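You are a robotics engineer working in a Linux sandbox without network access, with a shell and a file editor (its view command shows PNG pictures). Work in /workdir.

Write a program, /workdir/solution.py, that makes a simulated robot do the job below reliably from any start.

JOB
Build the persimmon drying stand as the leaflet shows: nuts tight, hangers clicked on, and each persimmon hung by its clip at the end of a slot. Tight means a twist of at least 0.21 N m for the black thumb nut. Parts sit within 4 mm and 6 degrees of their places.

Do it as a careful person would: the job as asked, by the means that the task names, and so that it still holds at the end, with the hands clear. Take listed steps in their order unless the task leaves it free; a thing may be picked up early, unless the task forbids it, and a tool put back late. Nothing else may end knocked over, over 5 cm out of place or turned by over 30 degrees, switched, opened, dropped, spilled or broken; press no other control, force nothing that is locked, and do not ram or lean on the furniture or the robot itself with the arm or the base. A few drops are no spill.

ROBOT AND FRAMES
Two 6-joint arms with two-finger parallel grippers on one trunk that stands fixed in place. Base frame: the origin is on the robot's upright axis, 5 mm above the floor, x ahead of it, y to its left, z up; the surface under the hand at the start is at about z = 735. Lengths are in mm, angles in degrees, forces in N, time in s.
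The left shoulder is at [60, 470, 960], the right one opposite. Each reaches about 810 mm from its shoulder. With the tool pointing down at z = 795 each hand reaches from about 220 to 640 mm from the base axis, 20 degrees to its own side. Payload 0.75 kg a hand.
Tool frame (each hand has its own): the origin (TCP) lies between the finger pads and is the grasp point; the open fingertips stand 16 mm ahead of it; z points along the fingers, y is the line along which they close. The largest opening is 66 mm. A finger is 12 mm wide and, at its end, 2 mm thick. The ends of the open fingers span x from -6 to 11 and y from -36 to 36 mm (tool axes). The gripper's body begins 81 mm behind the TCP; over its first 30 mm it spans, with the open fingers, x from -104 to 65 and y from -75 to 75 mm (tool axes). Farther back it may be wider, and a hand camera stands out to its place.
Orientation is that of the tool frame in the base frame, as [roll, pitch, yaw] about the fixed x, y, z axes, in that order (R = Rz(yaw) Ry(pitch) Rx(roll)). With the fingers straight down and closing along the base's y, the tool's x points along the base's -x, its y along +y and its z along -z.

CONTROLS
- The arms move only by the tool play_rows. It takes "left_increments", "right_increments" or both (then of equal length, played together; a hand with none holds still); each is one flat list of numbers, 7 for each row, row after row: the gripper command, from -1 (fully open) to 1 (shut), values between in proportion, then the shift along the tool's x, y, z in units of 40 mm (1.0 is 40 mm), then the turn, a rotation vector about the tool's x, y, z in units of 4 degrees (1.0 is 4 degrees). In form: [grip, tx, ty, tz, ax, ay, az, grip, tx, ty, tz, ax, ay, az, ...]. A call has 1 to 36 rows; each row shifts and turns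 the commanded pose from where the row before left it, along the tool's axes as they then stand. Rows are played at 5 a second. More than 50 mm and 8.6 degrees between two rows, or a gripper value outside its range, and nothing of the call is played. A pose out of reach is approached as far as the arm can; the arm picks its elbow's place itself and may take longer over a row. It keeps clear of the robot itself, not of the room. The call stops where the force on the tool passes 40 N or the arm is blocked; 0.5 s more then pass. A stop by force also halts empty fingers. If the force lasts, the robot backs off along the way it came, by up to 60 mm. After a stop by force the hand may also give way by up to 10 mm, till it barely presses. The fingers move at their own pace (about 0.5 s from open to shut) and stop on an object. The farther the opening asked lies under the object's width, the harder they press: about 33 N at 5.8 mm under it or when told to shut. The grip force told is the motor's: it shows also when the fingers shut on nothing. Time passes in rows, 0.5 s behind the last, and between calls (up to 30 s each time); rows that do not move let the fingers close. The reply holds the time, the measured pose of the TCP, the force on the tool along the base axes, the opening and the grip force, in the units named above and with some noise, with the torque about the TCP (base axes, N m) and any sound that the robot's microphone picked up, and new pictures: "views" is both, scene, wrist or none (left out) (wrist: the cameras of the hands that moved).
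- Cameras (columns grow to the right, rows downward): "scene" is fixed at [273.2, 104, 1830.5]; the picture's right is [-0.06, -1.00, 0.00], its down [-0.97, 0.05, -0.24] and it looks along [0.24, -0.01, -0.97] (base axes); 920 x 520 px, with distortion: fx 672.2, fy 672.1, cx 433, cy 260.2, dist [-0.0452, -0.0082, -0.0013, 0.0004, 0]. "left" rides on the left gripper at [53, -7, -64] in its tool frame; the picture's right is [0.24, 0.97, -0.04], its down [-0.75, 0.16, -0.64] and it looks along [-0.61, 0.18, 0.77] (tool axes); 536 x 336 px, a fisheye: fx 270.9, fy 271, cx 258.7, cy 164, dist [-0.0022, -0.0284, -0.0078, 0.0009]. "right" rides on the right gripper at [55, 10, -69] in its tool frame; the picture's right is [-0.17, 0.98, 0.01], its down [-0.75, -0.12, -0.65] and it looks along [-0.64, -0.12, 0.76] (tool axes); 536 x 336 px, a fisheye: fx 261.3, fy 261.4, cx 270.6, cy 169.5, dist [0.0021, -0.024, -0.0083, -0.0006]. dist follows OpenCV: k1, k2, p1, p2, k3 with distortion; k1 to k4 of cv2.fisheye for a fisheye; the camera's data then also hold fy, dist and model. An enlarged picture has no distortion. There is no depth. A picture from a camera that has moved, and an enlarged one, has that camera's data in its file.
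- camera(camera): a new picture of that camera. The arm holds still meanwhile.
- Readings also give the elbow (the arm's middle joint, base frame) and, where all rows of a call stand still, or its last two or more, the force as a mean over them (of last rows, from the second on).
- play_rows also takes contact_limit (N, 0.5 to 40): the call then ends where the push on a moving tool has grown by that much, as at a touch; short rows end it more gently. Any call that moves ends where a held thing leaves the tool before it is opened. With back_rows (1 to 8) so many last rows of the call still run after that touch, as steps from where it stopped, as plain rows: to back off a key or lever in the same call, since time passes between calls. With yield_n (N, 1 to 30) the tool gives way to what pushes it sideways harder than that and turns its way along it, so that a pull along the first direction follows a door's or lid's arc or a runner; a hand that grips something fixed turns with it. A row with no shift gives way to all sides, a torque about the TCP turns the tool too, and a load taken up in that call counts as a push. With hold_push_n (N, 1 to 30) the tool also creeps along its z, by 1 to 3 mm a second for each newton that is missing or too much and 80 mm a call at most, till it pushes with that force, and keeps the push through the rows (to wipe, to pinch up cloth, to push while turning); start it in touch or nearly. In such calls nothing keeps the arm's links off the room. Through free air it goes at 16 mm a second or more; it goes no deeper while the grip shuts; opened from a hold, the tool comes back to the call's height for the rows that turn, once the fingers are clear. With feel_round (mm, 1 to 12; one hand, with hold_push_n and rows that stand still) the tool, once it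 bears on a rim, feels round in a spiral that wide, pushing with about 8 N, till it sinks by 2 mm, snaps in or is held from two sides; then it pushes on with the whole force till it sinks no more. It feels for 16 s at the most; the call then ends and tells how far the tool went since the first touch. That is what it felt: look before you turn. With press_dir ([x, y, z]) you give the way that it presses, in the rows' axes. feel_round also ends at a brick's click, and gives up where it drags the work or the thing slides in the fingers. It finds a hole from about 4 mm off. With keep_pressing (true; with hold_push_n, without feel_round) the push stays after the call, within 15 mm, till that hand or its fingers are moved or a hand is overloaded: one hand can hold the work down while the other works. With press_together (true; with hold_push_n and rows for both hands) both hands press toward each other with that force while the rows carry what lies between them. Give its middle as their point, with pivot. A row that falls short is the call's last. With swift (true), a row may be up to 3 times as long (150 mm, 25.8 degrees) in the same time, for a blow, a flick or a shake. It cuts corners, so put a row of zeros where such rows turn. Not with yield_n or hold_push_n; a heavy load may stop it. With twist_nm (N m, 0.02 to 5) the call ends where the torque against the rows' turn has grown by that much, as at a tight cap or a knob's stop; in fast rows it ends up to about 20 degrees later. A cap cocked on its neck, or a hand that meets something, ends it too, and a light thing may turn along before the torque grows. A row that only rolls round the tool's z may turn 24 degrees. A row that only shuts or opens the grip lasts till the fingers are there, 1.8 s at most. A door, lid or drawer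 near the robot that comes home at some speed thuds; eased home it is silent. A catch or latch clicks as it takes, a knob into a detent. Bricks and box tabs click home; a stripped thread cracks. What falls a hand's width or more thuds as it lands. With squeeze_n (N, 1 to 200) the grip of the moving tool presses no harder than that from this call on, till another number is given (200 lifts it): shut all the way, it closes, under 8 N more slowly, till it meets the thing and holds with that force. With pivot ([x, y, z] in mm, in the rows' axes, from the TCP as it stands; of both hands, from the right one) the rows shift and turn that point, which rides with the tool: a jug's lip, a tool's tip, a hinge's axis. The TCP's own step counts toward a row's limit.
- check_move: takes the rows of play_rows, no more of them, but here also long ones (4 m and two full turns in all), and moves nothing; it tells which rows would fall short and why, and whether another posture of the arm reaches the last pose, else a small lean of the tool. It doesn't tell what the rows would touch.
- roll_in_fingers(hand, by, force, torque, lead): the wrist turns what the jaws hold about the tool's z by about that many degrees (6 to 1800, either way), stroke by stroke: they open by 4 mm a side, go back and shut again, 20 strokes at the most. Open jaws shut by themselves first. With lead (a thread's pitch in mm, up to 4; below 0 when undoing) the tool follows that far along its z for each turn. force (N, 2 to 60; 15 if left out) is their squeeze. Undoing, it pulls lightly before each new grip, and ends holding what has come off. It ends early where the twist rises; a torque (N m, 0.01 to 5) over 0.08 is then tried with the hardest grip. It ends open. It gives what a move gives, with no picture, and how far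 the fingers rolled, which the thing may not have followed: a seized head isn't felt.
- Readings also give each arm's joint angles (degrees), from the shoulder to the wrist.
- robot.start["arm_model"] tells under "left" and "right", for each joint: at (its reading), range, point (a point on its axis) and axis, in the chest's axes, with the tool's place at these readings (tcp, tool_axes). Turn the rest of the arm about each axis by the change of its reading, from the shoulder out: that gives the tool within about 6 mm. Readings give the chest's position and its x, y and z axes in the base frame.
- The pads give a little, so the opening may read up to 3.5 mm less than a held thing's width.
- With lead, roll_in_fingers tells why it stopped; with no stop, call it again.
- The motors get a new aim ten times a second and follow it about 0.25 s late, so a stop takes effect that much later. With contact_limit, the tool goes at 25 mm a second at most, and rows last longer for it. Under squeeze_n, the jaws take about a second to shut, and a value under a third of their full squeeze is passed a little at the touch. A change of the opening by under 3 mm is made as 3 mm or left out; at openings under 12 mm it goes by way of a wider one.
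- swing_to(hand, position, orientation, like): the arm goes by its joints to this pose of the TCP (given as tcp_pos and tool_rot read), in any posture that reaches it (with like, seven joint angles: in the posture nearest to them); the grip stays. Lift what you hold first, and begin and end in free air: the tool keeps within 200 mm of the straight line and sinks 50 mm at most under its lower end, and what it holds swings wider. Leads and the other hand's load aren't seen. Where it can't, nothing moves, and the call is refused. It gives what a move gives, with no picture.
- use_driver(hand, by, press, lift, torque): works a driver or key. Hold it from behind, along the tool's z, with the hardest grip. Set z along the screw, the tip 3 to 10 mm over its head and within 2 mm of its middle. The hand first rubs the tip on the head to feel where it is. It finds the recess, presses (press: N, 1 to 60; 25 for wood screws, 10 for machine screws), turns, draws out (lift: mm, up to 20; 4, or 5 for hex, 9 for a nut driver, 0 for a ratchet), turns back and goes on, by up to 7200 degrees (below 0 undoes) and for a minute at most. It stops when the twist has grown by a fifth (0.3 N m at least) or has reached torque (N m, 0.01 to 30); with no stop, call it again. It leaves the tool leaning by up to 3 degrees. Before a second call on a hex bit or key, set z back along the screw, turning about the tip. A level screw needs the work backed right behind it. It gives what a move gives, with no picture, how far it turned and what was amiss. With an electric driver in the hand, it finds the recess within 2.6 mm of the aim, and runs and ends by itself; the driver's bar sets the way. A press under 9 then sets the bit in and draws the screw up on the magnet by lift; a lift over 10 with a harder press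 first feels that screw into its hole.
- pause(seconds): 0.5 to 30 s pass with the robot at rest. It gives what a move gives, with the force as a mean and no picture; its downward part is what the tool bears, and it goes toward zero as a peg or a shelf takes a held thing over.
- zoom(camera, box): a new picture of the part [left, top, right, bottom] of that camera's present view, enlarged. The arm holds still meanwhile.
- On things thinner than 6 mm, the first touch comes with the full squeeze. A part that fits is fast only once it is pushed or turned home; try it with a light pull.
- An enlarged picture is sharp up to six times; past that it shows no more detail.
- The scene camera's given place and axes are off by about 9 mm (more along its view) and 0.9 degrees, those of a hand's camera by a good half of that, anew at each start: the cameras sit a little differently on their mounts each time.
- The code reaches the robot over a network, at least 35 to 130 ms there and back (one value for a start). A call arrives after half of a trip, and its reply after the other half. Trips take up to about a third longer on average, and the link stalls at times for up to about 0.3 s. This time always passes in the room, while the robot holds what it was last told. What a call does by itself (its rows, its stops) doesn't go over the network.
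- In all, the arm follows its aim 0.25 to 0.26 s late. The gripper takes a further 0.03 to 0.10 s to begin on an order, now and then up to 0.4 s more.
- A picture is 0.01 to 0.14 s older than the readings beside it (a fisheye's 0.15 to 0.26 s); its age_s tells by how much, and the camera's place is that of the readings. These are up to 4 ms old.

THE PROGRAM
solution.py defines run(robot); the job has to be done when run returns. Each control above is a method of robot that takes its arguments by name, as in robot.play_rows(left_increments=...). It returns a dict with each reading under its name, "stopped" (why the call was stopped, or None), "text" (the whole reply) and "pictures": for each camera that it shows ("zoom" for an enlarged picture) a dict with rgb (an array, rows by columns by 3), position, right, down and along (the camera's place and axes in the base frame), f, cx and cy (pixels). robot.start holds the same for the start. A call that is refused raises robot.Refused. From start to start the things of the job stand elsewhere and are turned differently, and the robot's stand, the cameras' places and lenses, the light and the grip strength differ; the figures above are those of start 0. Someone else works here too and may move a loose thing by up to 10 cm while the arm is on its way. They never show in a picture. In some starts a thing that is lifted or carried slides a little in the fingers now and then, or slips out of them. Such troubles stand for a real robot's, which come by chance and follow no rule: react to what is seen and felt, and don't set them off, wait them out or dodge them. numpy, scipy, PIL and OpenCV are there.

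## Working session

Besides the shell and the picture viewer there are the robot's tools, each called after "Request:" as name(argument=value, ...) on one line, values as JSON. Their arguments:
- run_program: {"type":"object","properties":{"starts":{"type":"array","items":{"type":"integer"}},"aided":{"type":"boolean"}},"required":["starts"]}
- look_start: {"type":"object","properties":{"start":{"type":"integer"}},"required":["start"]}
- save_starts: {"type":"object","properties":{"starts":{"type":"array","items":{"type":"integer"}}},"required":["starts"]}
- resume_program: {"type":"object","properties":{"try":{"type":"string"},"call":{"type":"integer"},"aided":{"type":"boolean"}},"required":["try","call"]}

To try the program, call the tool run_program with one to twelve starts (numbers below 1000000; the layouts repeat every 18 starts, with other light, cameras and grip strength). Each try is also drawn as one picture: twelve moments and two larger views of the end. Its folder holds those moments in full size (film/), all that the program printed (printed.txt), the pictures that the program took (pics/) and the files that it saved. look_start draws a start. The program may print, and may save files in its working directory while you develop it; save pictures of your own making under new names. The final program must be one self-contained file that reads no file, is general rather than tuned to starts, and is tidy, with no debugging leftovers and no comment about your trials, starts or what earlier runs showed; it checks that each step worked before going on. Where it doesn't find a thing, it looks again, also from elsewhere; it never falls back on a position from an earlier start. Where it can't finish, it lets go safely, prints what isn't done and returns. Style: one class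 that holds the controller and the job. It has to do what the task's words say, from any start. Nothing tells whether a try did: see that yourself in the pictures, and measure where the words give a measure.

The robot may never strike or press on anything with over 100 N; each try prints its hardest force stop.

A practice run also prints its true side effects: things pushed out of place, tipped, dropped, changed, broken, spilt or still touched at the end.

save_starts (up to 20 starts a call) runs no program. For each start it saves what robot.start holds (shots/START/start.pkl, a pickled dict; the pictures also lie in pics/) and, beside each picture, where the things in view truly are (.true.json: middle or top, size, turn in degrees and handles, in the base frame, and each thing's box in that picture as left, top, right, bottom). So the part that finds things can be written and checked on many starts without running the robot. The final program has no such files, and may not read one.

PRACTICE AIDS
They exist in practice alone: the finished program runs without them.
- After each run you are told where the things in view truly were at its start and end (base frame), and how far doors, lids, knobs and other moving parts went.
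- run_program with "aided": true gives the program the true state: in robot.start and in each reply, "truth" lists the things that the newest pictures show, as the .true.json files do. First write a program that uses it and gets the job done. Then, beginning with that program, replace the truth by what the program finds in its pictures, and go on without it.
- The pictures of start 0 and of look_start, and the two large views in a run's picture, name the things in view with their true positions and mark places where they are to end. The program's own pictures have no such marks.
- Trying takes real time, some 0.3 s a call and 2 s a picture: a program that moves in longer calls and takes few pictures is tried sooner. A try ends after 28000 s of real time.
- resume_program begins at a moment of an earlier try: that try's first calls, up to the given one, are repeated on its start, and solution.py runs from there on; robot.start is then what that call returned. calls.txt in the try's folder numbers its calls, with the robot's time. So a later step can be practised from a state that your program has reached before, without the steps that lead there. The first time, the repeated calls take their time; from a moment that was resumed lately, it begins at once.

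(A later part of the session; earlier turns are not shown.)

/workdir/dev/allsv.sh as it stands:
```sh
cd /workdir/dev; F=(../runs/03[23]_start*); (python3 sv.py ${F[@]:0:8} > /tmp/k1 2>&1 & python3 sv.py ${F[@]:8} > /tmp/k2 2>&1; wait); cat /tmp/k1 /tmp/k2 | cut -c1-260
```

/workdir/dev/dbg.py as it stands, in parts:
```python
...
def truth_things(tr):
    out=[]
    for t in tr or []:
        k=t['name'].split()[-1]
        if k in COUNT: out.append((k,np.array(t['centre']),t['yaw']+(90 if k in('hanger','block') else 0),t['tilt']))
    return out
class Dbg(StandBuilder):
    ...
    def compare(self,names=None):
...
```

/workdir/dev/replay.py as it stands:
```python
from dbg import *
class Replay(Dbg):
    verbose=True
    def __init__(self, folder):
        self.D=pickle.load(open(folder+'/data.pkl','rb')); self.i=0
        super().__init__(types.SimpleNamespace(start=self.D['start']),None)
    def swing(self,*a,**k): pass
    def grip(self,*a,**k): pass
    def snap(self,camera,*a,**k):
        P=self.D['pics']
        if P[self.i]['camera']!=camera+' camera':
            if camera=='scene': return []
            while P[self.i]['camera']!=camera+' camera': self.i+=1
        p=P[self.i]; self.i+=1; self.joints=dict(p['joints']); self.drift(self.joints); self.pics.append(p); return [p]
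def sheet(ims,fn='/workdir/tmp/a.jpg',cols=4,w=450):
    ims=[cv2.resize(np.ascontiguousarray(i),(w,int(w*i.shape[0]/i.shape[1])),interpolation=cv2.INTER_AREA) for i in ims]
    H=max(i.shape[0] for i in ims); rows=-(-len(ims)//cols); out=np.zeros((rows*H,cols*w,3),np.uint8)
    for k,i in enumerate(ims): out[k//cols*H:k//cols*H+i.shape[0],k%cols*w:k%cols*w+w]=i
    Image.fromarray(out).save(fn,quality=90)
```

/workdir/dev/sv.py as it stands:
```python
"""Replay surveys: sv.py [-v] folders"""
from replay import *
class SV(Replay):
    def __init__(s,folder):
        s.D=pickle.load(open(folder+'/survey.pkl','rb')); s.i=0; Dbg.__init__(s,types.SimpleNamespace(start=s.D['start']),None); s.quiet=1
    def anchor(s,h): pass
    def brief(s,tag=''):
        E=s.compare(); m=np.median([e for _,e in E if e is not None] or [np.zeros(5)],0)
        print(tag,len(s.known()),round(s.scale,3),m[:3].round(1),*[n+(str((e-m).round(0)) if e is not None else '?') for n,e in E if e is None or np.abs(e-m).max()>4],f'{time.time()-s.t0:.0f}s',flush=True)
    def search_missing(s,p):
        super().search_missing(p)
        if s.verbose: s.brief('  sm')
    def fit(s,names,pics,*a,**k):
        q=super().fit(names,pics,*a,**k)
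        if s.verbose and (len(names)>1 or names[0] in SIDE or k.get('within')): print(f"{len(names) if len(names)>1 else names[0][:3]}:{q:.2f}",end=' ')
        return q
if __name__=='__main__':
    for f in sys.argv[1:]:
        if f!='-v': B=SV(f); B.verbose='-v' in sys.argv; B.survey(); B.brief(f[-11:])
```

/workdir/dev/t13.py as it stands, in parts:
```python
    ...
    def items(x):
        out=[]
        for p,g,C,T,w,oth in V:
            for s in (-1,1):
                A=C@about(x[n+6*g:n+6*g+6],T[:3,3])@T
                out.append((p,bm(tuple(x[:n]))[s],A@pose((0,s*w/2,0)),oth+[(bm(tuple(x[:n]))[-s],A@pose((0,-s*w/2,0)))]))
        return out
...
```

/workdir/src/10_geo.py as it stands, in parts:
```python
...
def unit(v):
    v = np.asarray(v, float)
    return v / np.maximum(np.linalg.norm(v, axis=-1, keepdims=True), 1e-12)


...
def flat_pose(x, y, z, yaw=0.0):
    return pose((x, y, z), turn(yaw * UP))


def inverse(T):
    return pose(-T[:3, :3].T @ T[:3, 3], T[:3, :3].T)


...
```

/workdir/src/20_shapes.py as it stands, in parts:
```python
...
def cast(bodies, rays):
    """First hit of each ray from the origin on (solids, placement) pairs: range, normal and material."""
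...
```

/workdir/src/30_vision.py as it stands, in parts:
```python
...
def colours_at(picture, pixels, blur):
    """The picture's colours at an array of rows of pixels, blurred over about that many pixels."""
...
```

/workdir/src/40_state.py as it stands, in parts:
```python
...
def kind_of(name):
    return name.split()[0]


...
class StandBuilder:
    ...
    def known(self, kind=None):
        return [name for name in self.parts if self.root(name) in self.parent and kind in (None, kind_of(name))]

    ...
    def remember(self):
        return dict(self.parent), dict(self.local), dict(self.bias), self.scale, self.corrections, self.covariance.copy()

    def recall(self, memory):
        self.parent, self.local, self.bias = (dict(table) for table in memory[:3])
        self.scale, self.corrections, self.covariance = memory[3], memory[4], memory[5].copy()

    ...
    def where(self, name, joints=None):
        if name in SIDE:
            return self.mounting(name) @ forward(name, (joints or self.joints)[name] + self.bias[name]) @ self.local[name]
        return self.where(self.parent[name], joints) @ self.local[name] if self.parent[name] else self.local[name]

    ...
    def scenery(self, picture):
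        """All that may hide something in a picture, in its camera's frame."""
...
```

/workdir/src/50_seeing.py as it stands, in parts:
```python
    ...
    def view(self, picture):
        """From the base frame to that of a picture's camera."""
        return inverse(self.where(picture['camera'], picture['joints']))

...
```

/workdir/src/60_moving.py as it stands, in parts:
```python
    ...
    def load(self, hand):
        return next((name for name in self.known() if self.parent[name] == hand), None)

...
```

View /workdir/tmp/a.jpg

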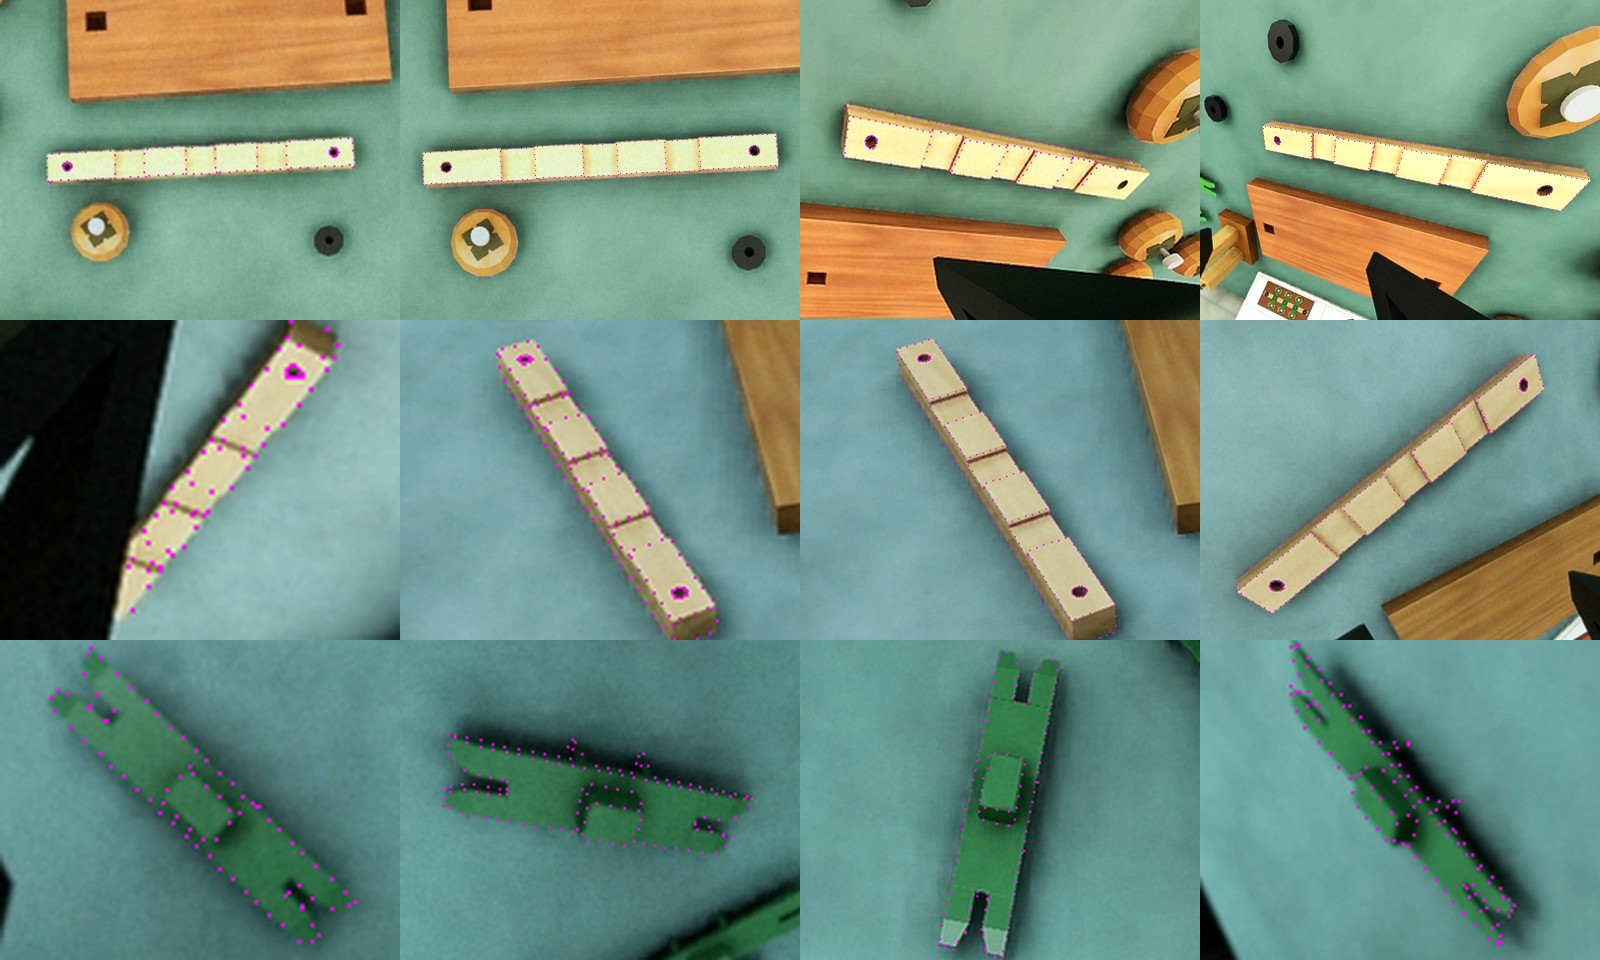

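```bash
cd /workdir/dev; cat > t29.py <<'E'
from sv import *
out={}
for f in sorted(glob.glob('../runs/03[23]_start*')):
    if f.endswith('start7'): continue
    B=SV(f); B.verbose=False; B.recall(B.D['memory']); P=B.D['pics']; E=B.compare(); m=np.median([e for _,e in E if e is not None],0)
    for n,e in E:
        if e is None:
            k=kind_of(n); T=[t for t in truth_things(B.truth) if t[0]==k and all(np.linalg.norm((t[1]+m[:3]-B.where(o)[:3,3])[:2])>20 for o in B.known(k))][0]
            B.put(n,'table',flat_pose(*(T[1]+m[:3])[:2],26*B.scale*(k=='post'),T[2]),4*ON_TABLE); B.fit([n],P,least=.1)
    pickle.dump(B.remember(),open(f+'/full.pkl','wb'))
    for p in P:
        H,W=p['rgb'].shape[:2]; px=np.random.rand(15000,2)*[W-6,H-6]+3; S=B.scenery(p); M=[]
        for d in ((0,0),(2,2),(-2,-2),(2,-2),(-2,2)):
            rays=unit(np.column_stack([px+d-[p['cx'],p['cy']],np.full(len(px),p['f'])])); M.append(cast(S,rays)[2])
        ok=(np.array(M)==M[0]).all(0); C=inverse(B.view(p)); w=rays@C[:3,:3].T; xy=(C[:3,3]+w*((738-C[2,3])/np.minimum(w[:,2],-1e-3))[:,None])[:,:2]
        ok&=(M[0]!=AIR)|((xy[:,0]>300)&(xy[:,0]<680)&(abs(xy[:,1])<500)); col=colours_at(p,px[None],1)[0]
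        out.setdefault((f[-2:],p['camera'][0]),[]).append(np.column_stack([col,M[0],np.full(len(col),p['light'])])[ok])
pickle.dump({k:np.vstack(v) for k,v in out.items()},open('../tmp/cols.pkl','wb'))
E
python3 t29.py; cat > t30.py <<'E'
from dbg import *
D=pickle.load(open('../tmp/cols.pkl','rb'))
for k,v in D.items():
    r,g,b=v[:,:3].T; t=r+g+b+12; m=v[:,3]; q=lambda x,mat,p:'/'.join(f'{100*a:.0f}' for a in np.percentile(x[m==mat],p)) if (m==mat).sum()>20 else '-'
    print(''.join(k),'tab',np.median(v[m==AIR,:3],0).round().astype(int),'rb',q((r-b)/t,AIR,[50,99]),'rg',q((r-g)/t,AIR,[2,50,99]),'gb',q((g-b)/t,AIR,[50,99]),'| pale rb',q((r-b)/t,PALE,[5,50]),'rg',q((r-g)/t,PALE,[5,50]),'| br rb',q((r-b)/t,BROWN,[5]),'| green rg',q((r-g)/t,GREEN,[90,50]),'gb',q((g-b)/t,GREEN,[10,50]),'| blk',q(v[:,:3].max(1)/v[:,4],BLACK,[50,95]))
E
python3 t30.py
```

```text
t1s tab [ 94 134 119] rb -7/-5 rg -13/-11/-10 gb 4/5 | pale rb 14/16 rg 2/3 | br rb 30 | green rg -26/-31 gb 27/31 | blk 26/31
t1l tab [ 84 115 102] rb -5/-3 rg -12/-10/-8 gb 4/6 | pale rb 15/18 rg 4/5 | br rb 32 | green rg -30/-33 gb 32/34 | blk 24/29
t1r tab [ 87 121 106] rb -6/-3 rg -12/-10/-8 gb 5/6 | pale rb 17/22 rg 4/8 | br rb 32 | green rg -22/-30 gb 24/32 | blk 28/53
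t2s tab [115 162 167] rb -11/-10 rg -12/-10/-9 gb -1/0 | pale rb 8/12 rg 0/2 | br rb 24 | green rg -28/-30 gb 19/21 | blk 18/20
t2l tab [117 158 160] rb -9/-7 rg -11/-9/-7 gb -0/1 | pale rb 8/10 rg 2/2 | br rb 24 | green rg -26/-27 gb 18/20 | blk -
t2r tab [127 169 167] rb -9/-6 rg -11/-9/-6 gb 0/1 | pale rb 10/15 rg 1/3 | br rb 26 | green rg -26/-29 gb 19/21 | blk 15/18
t3s tab [ 97 151 152] rb -13/-11 rg -16/-13/-11 gb -0/1 | pale rb 9/11 rg 1/2 | br rb 29 | green rg -32/-36 gb 25/28 | blk 18/32
t3l tab [ 97 158 155] rb -14/-10 rg -16/-14/-11 gb 1/2 | pale rb 11/14 rg 1/2 | br rb 32 | green rg -36/-40 gb 29/32 | blk -
t3r tab [ 92 147 147] rb -14/-11 rg -16/-14/-11 gb -0/1 | pale rb 9/16 rg 1/3 | br rb 27 | green rg -25/-36 gb 19/28 | blk 23/48
t4s tab [121 166 152] rb -7/-5 rg -12/-10/-8 gb 3/5 | pale rb 5/7 rg 0/1 | br rb 32 | green rg -29/-32 gb 19/22 | blk 22/28
t4l tab [132 173 152] rb -4/-2 rg -11/-9/-5 gb 4/7 | pale rb 4/7 rg -0/0 | br rb 35 | green rg -29/-33 gb 21/24 | blk -
t4r tab [125 160 144] rb -4/-2 rg -11/-8/-4 gb 4/6 | pale rb 8/13 rg 2/5 | br rb 35 | green rg -24/-33 gb 17/24 | blk 25/38
t5s tab [ 89 125 103] rb -4/-3 rg -14/-11/-9 gb 6/9 | pale rb 16/18 rg 6/7 | br rb 31 | green rg -29/-32 gb 28/30 | blk 24/29
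t5l tab [ 74 102  85] rb -4/-2 rg -14/-11/-7 gb 6/9 | pale rb 18/20 rg 7/9 | br rb 34 | green rg -28/-36 gb 27/35 | blk 21/35
t5r tab [ 86 122 102] rb -5/-3 rg -15/-11/-8 gb 6/9 | pale rb 16/21 rg 6/8 | br rb 30 | green rg -23/-33 gb 23/30 | blk 47/60
10s tab [111 159 138] rb -6/-4 rg -15/-11/-9 gb 5/8 | pale rb 5/7 rg -2/-1 | br rb 27 | green rg -23/-27 gb 23/27 | blk 28/31
10l tab [118 165 139] rb -5/-2 rg -14/-11/-7 gb 6/9 | pale rb 6/11 rg -0/1 | br rb 29 | green rg -24/-28 gb 26/29 | blk 20/34
10r tab [126 168 142] rb -3/-1 rg -14/-9/-6 gb 6/9 | pale rb 10/24 rg 1/7 | br rb 31 | green rg -18/-24 gb 21/27 | blk 31/53
11s tab [104 181 151] rb -10/-8 rg -20/-17/-15 gb 7/10 | pale rb 14/20 rg 4/7 | br rb 29 | green rg -31/-33 gb 23/25 | blk 18/21
11l tab [101 162 134] rb -8/-5 rg -18/-15/-9 gb 7/11 | pale rb 18/22 rg 7/9 | br rb 32 | green rg -29/-33 gb 24/26 | blk 12/19
11r tab [ 92 151 125] rb -8/-6 rg -20/-15/-11 gb 7/11 | pale rb 14/21 rg 6/9 | br rb 28 | green rg -24/-30 gb 19/23 | blk 30/69
12s tab [104 141 152] rb -12/-10 rg -10/-9/-8 gb -3/-1 | pale rb 13/15 rg 2/3 | br rb 32 | green rg -23/-30 gb 19/25 | blk 16/18
12l tab [107 146 159] rb -12/-10 rg -10/-9/-7 gb -3/-2 | pale rb 14/16 rg 2/3 | br rb 34 | green rg -28/-30 gb 23/26 | blk -
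12r tab [104 138 150] rb -11/-9 rg -10/-8/-7 gb -3/-2 | pale rb 16/20 rg 3/6 | br rb 34 | green rg -22/-29 gb 19/24 | blk 11/30
13s tab [ 66 116 115] rb -16/-13 rg -19/-16/-14 gb 0/2 | pale rb 11/12 rg 1/2 | br rb 26 | green rg -29/-33 gb 27/31 | blk 18/22
13l tab [ 72 124 125] rb -16/-12 rg -18/-16/-12 gb -0/1 | pale rb 10/14 rg 1/2 | br rb 27 | green rg -31/-34 gb 29/32 | blk 16/18
13r tab [ 75 132 134] rb -17/-14 rg -19/-16/-13 gb -1/0 | pale rb 10/16 rg 1/3 | br rb 27 | green rg -22/-31 gb 19/28 | blk 23/79
14s tab [ 89 140 132] rb -12/-1 rg -16/-13/-1 gb 2/4 | pale rb 14/17 rg 4/5 | br rb 29 | green rg -27/-29 gb 18/20 | blk 17/20
14l tab [ 81 123 118] rb -11/-1 rg -15/-13/-1 gb 1/4 | pale rb 12/16 rg 4/5 | br rb 24 | green rg -25/-28 gb 16/19 | blk 24/39
14r tab [ 90 141 138] rb -13/-11 rg -16/-13/-10 gb 1/2 | pale rb 14/20 rg 3/8 | br rb 26 | green rg -24/-28 gb 15/19 | blk 23/38
17s tab [ 77 139 122] rb -12/-11 rg -20/-17/-16 gb 5/7 | pale rb 13/15 rg 4/5 | br rb 32 | green rg -25/-26 gb 20/21 | blk 18/20
17l tab [ 68 112  94] rb -9/-7 rg -18/-15/-13 gb 6/9 | pale rb 16/19 rg 7/8 | br rb 36 | green rg -25/-28 gb 22/25 | blk 16/26
17r tab [ 80 146 128] rb -13/-11 rg -21/-18/-16 gb 5/7 | pale rb 13/18 rg 4/5 | br rb 32 | green rg -24/-27 gb 19/22 | blk 21/38
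25s tab [115 178 206] rb -18/-16 rg -14/-12/-10 gb -5/-4 | pale rb 10/13 rg 4/6 | br rb 25 | green rg -26/-27 gb 17/18 | blk 17/18
25l tab [110 167 190] rb -17/-14 rg -14/-12/-9 gb -5/-3 | pale rb 11/14 rg 5/6 | br rb 27 | green rg -26/-29 gb 17/20 | blk 13/15
25r tab [113 176 203] rb -18/-14 rg -15/-12/-10 gb -5/-4 | pale rb 10/18 rg 4/6 | br rb 25 | green rg -25/-27 gb 17/19 | blk 17/46
t6s tab [ 97 150 153] rb -13/-12 rg -14/-12/-11 gb -1/1 | pale rb 12/15 rg 5/6 | br rb 28 | green rg -26/-28 gb 19/22 | blk 13/20
t6l tab [106 162 168] rb -14/-12 rg -14/-12/-10 gb -1/0 | pale rb 12/14 rg 5/6 | br rb 26 | green rg -27/-29 gb 19/22 | blk 18/26
t6r tab [ 98 154 162] rb -15/-13 rg -16/-13/-11 gb -2/-0 | pale rb 11/19 rg 4/5 | br rb 26 | green rg -22/-29 gb 15/21 | blk 19/35
t8s tab [102 158 132] rb -7/-5 rg -16/-13/-12 gb 6/9 | pale rb 14/17 rg 4/5 | br rb 38 | green rg -28/-31 gb 27/29 | blk 18/20
t8l tab [ 97 143 118] rb -5/-2 rg -15/-12/-9 gb 7/10 | pale rb 15/18 rg 5/7 | br rb 39 | green rg -26/-29 gb 26/29 | blk 16/24
t8r tab [111 161 130] rb -4/-3 rg -15/-12/-8 gb 7/10 | pale rb 18/26 rg 6/10 | br rb 41 | green rg -25/-29 gb 26/30 | blk 20/54
t9s tab [112 140 128] rb -4/-2 rg -11/-7/-3 gb 3/5 | pale rb 13/15 rg 5/5 | br rb 31 | green rg -21/-24 gb 21/24 | blk 35/42
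t9l tab [104 133 125] rb -6/-1 rg -12/-8/-4 gb 2/6 | pale rb 13/15 rg 4/5 | br rb 34 | green rg -27/-29 gb 25/27 | blk 23/30
t9r tab [105 140 133] rb -7/-4 rg -13/-9/-5 gb 2/4 | pale rb 12/19 rg 3/4 | br rb 29 | green rg -23/-28 gb 21/25 | blk 32/68
```

```bash
cd /workdir; wc -l src/*.py; ls dev tools; cat src/10_geo.py src/20_shapes.py
```

```text
  175 src/10_geo.py
  138 src/20_shapes.py
  144 src/30_vision.py
  218 src/40_state.py
  270 src/50_seeing.py
  200 src/60_moving.py
  193 src/70_handling.py
  100 src/80_job.py
  192 src/85_steps.py
    3 src/90_run.py
 1633 total
dev:
__pycache__
allsv.sh
arm0.py
dbg.py
dims.py
drive.py
fitdev.py
geo.py
kin.py
plot.py
replay.py
sv.py
t1.py
t10.py
t11.py
t12.py
t13.py
t14.py
t15.py
t16.py
t17.py
t18.py
t19.py
t2.py
t20.py
t21.py
t22.py
t23.py
t24.py
t25.py
t26.py
t27.py
t28.py
t29.py
t3.py
t30.py
t4.py
t5.py
t6.py
t7.py
t8.py
t9.py
vis.py

tools:
ed.py
last
mont.py
ov
"""Builds the persimmon drying stand: posts, beam, thumb nuts, hangers and persimmons.

One Kalman filter holds the places of all parts and cameras and the errors of the joint readings. It is fed by
fitting the parts' edges to the pictures. Lengths are in mm, angles in degrees, forces in N.
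"""
from functools import lru_cache
from itertools import product

import cv2
import numpy as np
from scipy.spatial import ConvexHull
from scipy.spatial.transform import Rotation

RAD = np.pi / 180
X, Y, UP = np.eye(3)


# ---------------------------------------------------------------------------------------------------- poses

def unit(v):
    v = np.asarray(v, float)
    return v / np.maximum(np.linalg.norm(v, axis=-1, keepdims=True), 1e-12)


def turn(vector):
    """Rotation matrix of a rotation vector."""
    return cv2.Rodrigues(RAD * np.asarray(vector, float))[0]


def turn_of(matrix):
    """Rotation vector of a rotation or a pose."""
    return Rotation.from_matrix(matrix[:3, :3]).as_rotvec(degrees=True)


def pose(position=(0, 0, 0), rotation=None):
    out = np.eye(4)
    out[:3, 3] = position
    if rotation is not None:
        out[:3, :3] = rotation
    return out


def flat_pose(x, y, z, yaw=0.0):
    return pose((x, y, z), turn(yaw * UP))


def inverse(T):
    return pose(-T[:3, :3].T @ T[:3, 3], T[:3, :3].T)


def carry(T, points):
    return np.asarray(points, float) @ T[:3, :3].T + T[:3, 3]


def shifted(T, shift):
    return pose(shift) @ T


def heading_of(v):
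    return np.degrees(np.arctan2(v[1], v[0]))


def yaw_of(T):
    return heading_of(T[:, 0])


def tilt_of(T):
    return np.degrees(np.arccos(np.clip(T[2, 2], -1, 1)))


def wrap(angle, period=360.0):
    return (angle + period / 2) % period - period / 2


def gap(A, B):
    """Distance and angle between two poses."""
    cosine = ((A[:3, :3] * B[:3, :3]).sum() - 1) / 2
    return np.linalg.norm(A[:3, 3] - B[:3, 3]), np.degrees(np.arccos(np.clip(cosine, -1, 1)))


def blend(A, B, t):
    return pose(A[:3, 3] + t * (B[:3, 3] - A[:3, 3]), A[:3, :3] @ turn(t * turn_of(A[:3, :3].T @ B[:3, :3])))


def tool_axes(heading, lean=0.0, bank=0.0):
    """Fingers down and closing across the heading, their tips leaning out along it and banked to its left."""
    return turn(heading * UP) @ turn(bank * X) @ turn((180 - lean) * Y)


def ramp(value, low, high):
    return np.clip((value - low) / (high - low), 0, 1)


# ----------------------------------------------------------------------------------------------------- arms

SIDE = {'left': 1, 'right': -1}
OTHER = {'left': 'right', 'right': 'left'}
SHOULDER = {hand: np.array([60.0, 470.0 * side, 960.0]) for hand, side in SIDE.items()}
LINKS = np.array([[0, 0, 0], [59.7, 0, 300], [300, 0, 0], [0, 0, 0], [199.8, 0, 0], [0, 0, 0]])
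AXES = np.array([UP, Y, Y, X, Y, X])
ZERO = np.array([0, 0, 90.0, 0, 0, 0])
FLANGE = turn(90 * Y)
LIMITS = np.array([[-150, -60, 24, -95, 12, -168], [150, 68, 150, 95, 120, 168]])
STOPS = np.array([[-170, -100, 8, -170, 5, -174], [170, 69.4, 170, 170, 125, 174]])
# How far the command runs ahead of a joint that turns backward or forward against its friction.
SLACK = np.array([[-0.12, -2.7, -0.7, -0.1, -0.2, -0.1], [0.12, -0.25, -0.1, 0.1, 0.2, 0.1]])
STIR = np.array([0.03, 0.15, 0.08, 0.1, 0.1, 0.15])  # the least turn that is worth asking of each joint
REVERSAL = np.array([0.8, 0.9, 0.7, 0.8, 0.8, 0.8])  # the share of the slack that a small step back takes up
STIFFNESS = np.array([2.9, 4.6, 4.0, 1.5, 2.0, 0.5])  # N m per degree


def chain(hand, q):
    """Tool pose, and each joint's point and axis, at these joint angles."""
    R, p, points, axes = np.eye(3), SHOULDER[hand], [], []
    for angle, axis, link in zip(q - ZERO, AXES, LINKS):
        points.append(p)
        axes.append(R @ axis)
        R = R @ turn(axis * angle)
        p = p + R @ link
    return pose(p, R @ FLANGE), np.array(points), np.array(axes)


def forward(hand, q):
    return chain(hand, q)[0]


def backward(hand, T):
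    """Joint angles for tool poses, elbow up and wrist bent down; the arm is stretched toward a pose out of reach."""
    w = T[..., :3, 3] - LINKS[4, 0] * T[..., :3, 2] - SHOULDER[hand]
    upper, fore, d = np.linalg.norm(LINKS[1]), LINKS[2, 0], np.linalg.norm(w, axis=-1)
    crook = np.arctan2(LINKS[1, 0], LINKS[1, 2])
    q1 = np.arctan2(w[..., 1], w[..., 0])
    q2 = np.arccos(w[..., 2] / d) - np.arccos(np.minimum((upper**2 + d * d - fore**2) / (2 * upper * d), 1)) - crook
    q3 = np.arccos(np.clip((d * d - upper**2 - fore**2) / (2 * upper * fore), -1, 1)) + crook
    undone = Rotation.from_euler('zy', np.column_stack([np.ravel(-q1), np.ravel(np.pi / 2 - q2 - q3)])).as_matrix()
    W = undone.reshape(*w.shape, 3) @ T[..., :3, :3] @ FLANGE.T
    return np.degrees(np.stack([q1, q2, q3, np.arctan2(W[..., 1, 0], -W[..., 2, 0]),
                                np.arccos(np.clip(W[..., 0, 0], -1, 1)), np.arctan2(W[..., 0, 1], W[..., 0, 2])], -1))


def levelled(hand, q, up):
    """A posture near by, with the wrist in the same place, in which this direction of the tool points up."""
    T = forward(hand, q)
    axis = np.cross(up, T[2, :3])
    R = turn(np.degrees(np.arctan2(np.linalg.norm(axis), up @ T[2, :3])) * unit(axis))
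    return np.clip(backward(hand, T @ pose(LINKS[4, 0] * (R[:, 2] - UP), R)), *STOPS)


def strain(q):
    """How awkward postures are; endless beyond the joints' limits."""
    room = np.minimum(q - LIMITS[0], LIMITS[1] - q)
    return np.where(room > 0, np.exp(-np.abs(room) / [10, 6, 18, 15, 14, 8]), np.inf).sum(-1)


def jacobian(hand, q, point):
    """Shift of a point that rides with the tool, and the tool's turn, for a degree of each joint."""
    _, points, axes = chain(hand, q)
    return np.vstack([RAD * np.cross(axes, point - points).T, axes.T])


def burden(hand, q):
    """The shoulder's sag and friction grow with the arm's reach."""
    return np.array([1, np.linalg.norm((carry(forward(hand, q), -100 * UP) - SHOULDER[hand])[:2]) / 500, 1, 1, 1, 1])


def give(hand, q, force):
    """How far the command has to lie beyond the joints for the tool to press with a force."""
    return jacobian(hand, q, forward(hand, q)[:3, 3])[:3].T @ force / (1000 * RAD * STIFFNESS)


def read_pose(reply, hand):
    rotation = Rotation.from_euler('xyz', reply[hand + '_tool_rot'], degrees=True)
    return pose(reply[hand + '_tcp_pos'], rotation.as_matrix())


# --------------------------------------------------------------------------------------------------- shapes

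AIR, PALE, BROWN, ORANGE, GREEN, BLACK, HOLE, WHITE, STEEL, FINGER, HIDDEN = range(11)


def solid(corners, material):
    """A convex body: its corners, face planes, and edges with the normals of their two faces."""
    corners = np.asarray(corners, float)
    hull = ConvexHull(corners)
    planes, edges, normals = hull.equations, [], []
    for i, neighbours in enumerate(hull.neighbors):
        for k, j in enumerate(neighbours):
            if i < j and planes[i, :3] @ planes[j, :3] < 0.9995:
                edges.append(np.delete(hull.simplices[i], k))
                normals.append(planes[[i, j], :3])
    middle = (corners.min(0) + corners.max(0)) / 2
    return dict(corners=corners, triangles=corners[hull.simplices], planes=np.unique(planes.round(5), axis=0),
                edges=np.array(edges), normals=np.array(normals), material=material, middle=middle,
                radius=np.linalg.norm(corners - middle, axis=1).max())


def box(length, width, low, high, material, x=0.0):
    return solid(list(product((x - length / 2, x + length / 2), (-width / 2, width / 2), (low, high))), material)


def lathe(rings, sides, material, x=0.0):
    """A body through regular polygons, given as (height, radius)."""
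    angles = (np.arange(sides) + 0.5) * 2 * np.pi / sides
    return solid([(x + r * np.cos(a), r * np.sin(a), z) for z, r in rings for a in angles], material)


def skin(solids, spacing):
    """Points all over some bodies."""
    points = []
    for a, b, c in np.concatenate([s['triangles'] for s in solids]):
        n = int(max(np.linalg.norm([b - a, c - a, c - b], axis=1)) / spacing) + 1
        points += [a + (i * (b - a) + j * (c - a)) / n for i in range(n + 1) for j in range(n + 1 - i)]
    points = np.array(points)
    thinned = points[np.unique(np.round(points / spacing), axis=0, return_index=True)[1]]
    return np.concatenate([thinned] + [s['corners'] for s in solids])


# The kit at its nominal size; the filter finds the common scale.
SPAN, PITCH = 135.0, 72.0
SOLE_TOP, TENON, POST_TOP, STUD = 26.0, 21.3, 104.0, 31.2
BEAM_TOP, NOTCH_FLOOR, NOTCH = 22.0, 17.0, 30.0
PLATE_LOW, PLATE_TOP, SLOT_END, HANGER_END = 15.1, 19.1, 46.5, 72.4
STEM, HEAD_LOW, HEAD_TOP = 2.5, 66.0, 76.0
LANDS = [-155] + [k * PITCH + s * NOTCH / 2 for k in (-1, 0, 1) for s in (-1, 1)] + [155]
PRONG = [(SLOT_END, 3.1, PLATE_TOP), (62.5, 3.1, PLATE_TOP), (HANGER_END, 7.1, PLATE_LOW + 1),
         (HANGER_END, 14, PLATE_LOW + 1), (62.5, 14, PLATE_TOP), (SLOT_END, 14, PLATE_TOP)]
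LEG = [(17.9, 0), (17.9, PLATE_LOW), (14.4, PLATE_LOW), (14.4, 3), (16.5, 0)]
STUD_TOP = POST_TOP + STUD
SHAPES = {
    'sole': [box(330, 160, 0, SOLE_TOP, BROWN)]
    + [box(21, 21, SOLE_TOP - 1, SOLE_TOP + 0.03, HOLE, s * SPAN) for s in (-1, 1)],
    'block': [box(120, 70, 0, 26, BROWN)],
    'post': [lathe([(-TENON, 11.6), (1.8 - TENON, 14.1), (0, 14.1)], 4, PALE), box(26, 26, 0, POST_TOP, PALE),
             lathe([(POST_TOP, 3.7), (STUD_TOP - 3, 3.9), (STUD_TOP, 1.8)], 16, STEEL)],
    'beam': [box(310, 28, 0, NOTCH_FLOOR, PALE)]
    + [box(b - a, 28, NOTCH_FLOOR, BEAM_TOP, PALE, (a + b) / 2) for a, b in zip(LANDS[::2], LANDS[1::2])]
    + [lathe([(BEAM_TOP - 1, 4.6), (BEAM_TOP + 0.03, 4.6)], 16, HOLE, s * SPAN) for s in (-1, 1)],
    'nut': [lathe([(4, 15.05), (16, 15.05)], 10, BLACK), lathe([(15, 4.4), (16.03, 4.4)], 16, HOLE),
            lathe([(0, 9), (4, 9)], 16, STEEL)],
    'hanger': [box(2 * SLOT_END, 28, PLATE_LOW, PLATE_TOP, GREEN), box(26.2, 16.2, PLATE_TOP, 32.2, GREEN)]
    + [solid([(s * x, y, z) for x, z in LEG for y in (-14, 14)], GREEN) for s in (-1, 1)]
    + [solid([(s * x, t * y, z) for x, y, top in PRONG for z in (PLATE_LOW, top)], GREEN)
       for s, t in product((-1, 1), repeat=2)],
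    'persimmon': [lathe([(0, 11.6), (6.3, 22.8), (17.6, 27.3), (31, 27.5), (43.8, 23.1), (49.5, 10)], 28, ORANGE),
                  lathe([(45, 21), (48, 21), (51, 4)], 8, HIDDEN),
                  lathe([(50, STEM), (HEAD_LOW, STEM)], 12, WHITE),
                  lathe([(HEAD_LOW, 7.42), (HEAD_TOP - 1, 7.42), (HEAD_TOP + 0.3, 6.2)], 20, WHITE)],
}

TIP = 16.0
# Cross-sections of a finger in the tool's frame: z, and the ranges of x and of y outward from half the opening.
SECTIONS = [(TIP, (-1.5, 8.5), (-0.1, 1.5)), (-18, (-14.3, 15), (3.4, 16.7)), (-33, (-21, 35), (5, 25)),
            (-46, (-21, 35), (6, 26)), (-85, (-18, 22), (8, 28))]
FINGERS = {s: [solid([(x, s * y, z) for z, xs, ys in sections for x in xs for y in ys], material)
               for sections, material in ((SECTIONS[:2], FINGER), (SECTIONS[1:], HIDDEN))] for s in (-1, 1)}
PALM = [box(64, 150, -115, -81, HIDDEN), box(70, 80, -215, -115, HIDDEN), box(72, 50, -150, -81, HIDDEN, -70)]
BRACKET = [box(38, 52, -100, -60, HIDDEN, 50)]
PLINTH = ([box(400, 1400, 600, 836, HIDDEN, 3)], np.eye(4))
LIMB = [box(1, 1, 0, 1, HIDDEN)]
FINGER_SKIN = {s: skin(finger, 6) for s, finger in FINGERS.items()}
PALM_SKIN = skin(PALM + BRACKET, 14)
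SKINS = {kind: skin(solids, 8) for kind, solids in SHAPES.items()}


def hull_of(opening):
    """Points all over a hand."""
    return np.concatenate([PALM_SKIN, *(points + s * opening / 2 * Y for s, points in FINGER_SKIN.items())])


def distance(bodies, points, far=60.0):
    """How near the points come to (solids, placement) pairs; below zero if one is inside."""
    least = far
    for solids, T in bodies:
        inner, scale = carry(np.linalg.inv(T), points), np.linalg.norm(T[:3, 0])
        for s in solids:
            near = inner[((inner - s['middle'])**2).sum(1) < (s['radius'] + max(least, 0))**2]
            if len(near):
                least = min(least, scale * (near @ s['planes'][:, :3].T + s['planes'][:, 3]).max(1).min())
    return least


def covered(bodies, points, margin):
    """Which points are inside (solids, placement) pairs or within a margin of them."""
    out = np.zeros(len(points), bool)
    for solids, T in bodies:
        for s in solids:
            out |= (carry(np.linalg.inv(T), points) @ s['planes'][:, :3].T + s['planes'][:, 3]).max(1) < margin
    return out


def cast(bodies, rays):
    """First hit of each ray from the origin on (solids, placement) pairs: range, normal and material."""
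    reach, normal, material = np.full(len(rays), 1e6), np.zeros((len(rays), 3)), np.zeros(len(rays), int)
    for solids, T in bodies:
        back = np.linalg.inv(T)
        eye, ways = back[:3, 3], rays @ back[:3, :3].T
        square = (ways * ways).sum(1)
        for s in solids:
            to = s['middle'] - eye
            near = np.flatnonzero(to @ to - (ways @ to)**2 / square < s['radius']**2)
            if not len(near):
                continue
            slope = ways[near] @ s['planes'][:, :3].T
            slope[np.abs(slope) < 1e-9] = 1e-9
            t = -(s['planes'][:, :3] @ eye + s['planes'][:, 3]) / slope
            enter = np.where(slope < 0, t, -1e9)
            face, first = enter.argmax(1), enter.max(1)
            hit = (first < np.where(slope > 0, t, 1e9).min(1)) & (first > 0) & (first < reach[near])
            reach[near[hit]], material[near[hit]] = first[hit], s['material']
            normal[near[hit]] = unit(s['planes'][face[hit], :3] @ T[:3, :3].T)
    return reach, normal, material
```

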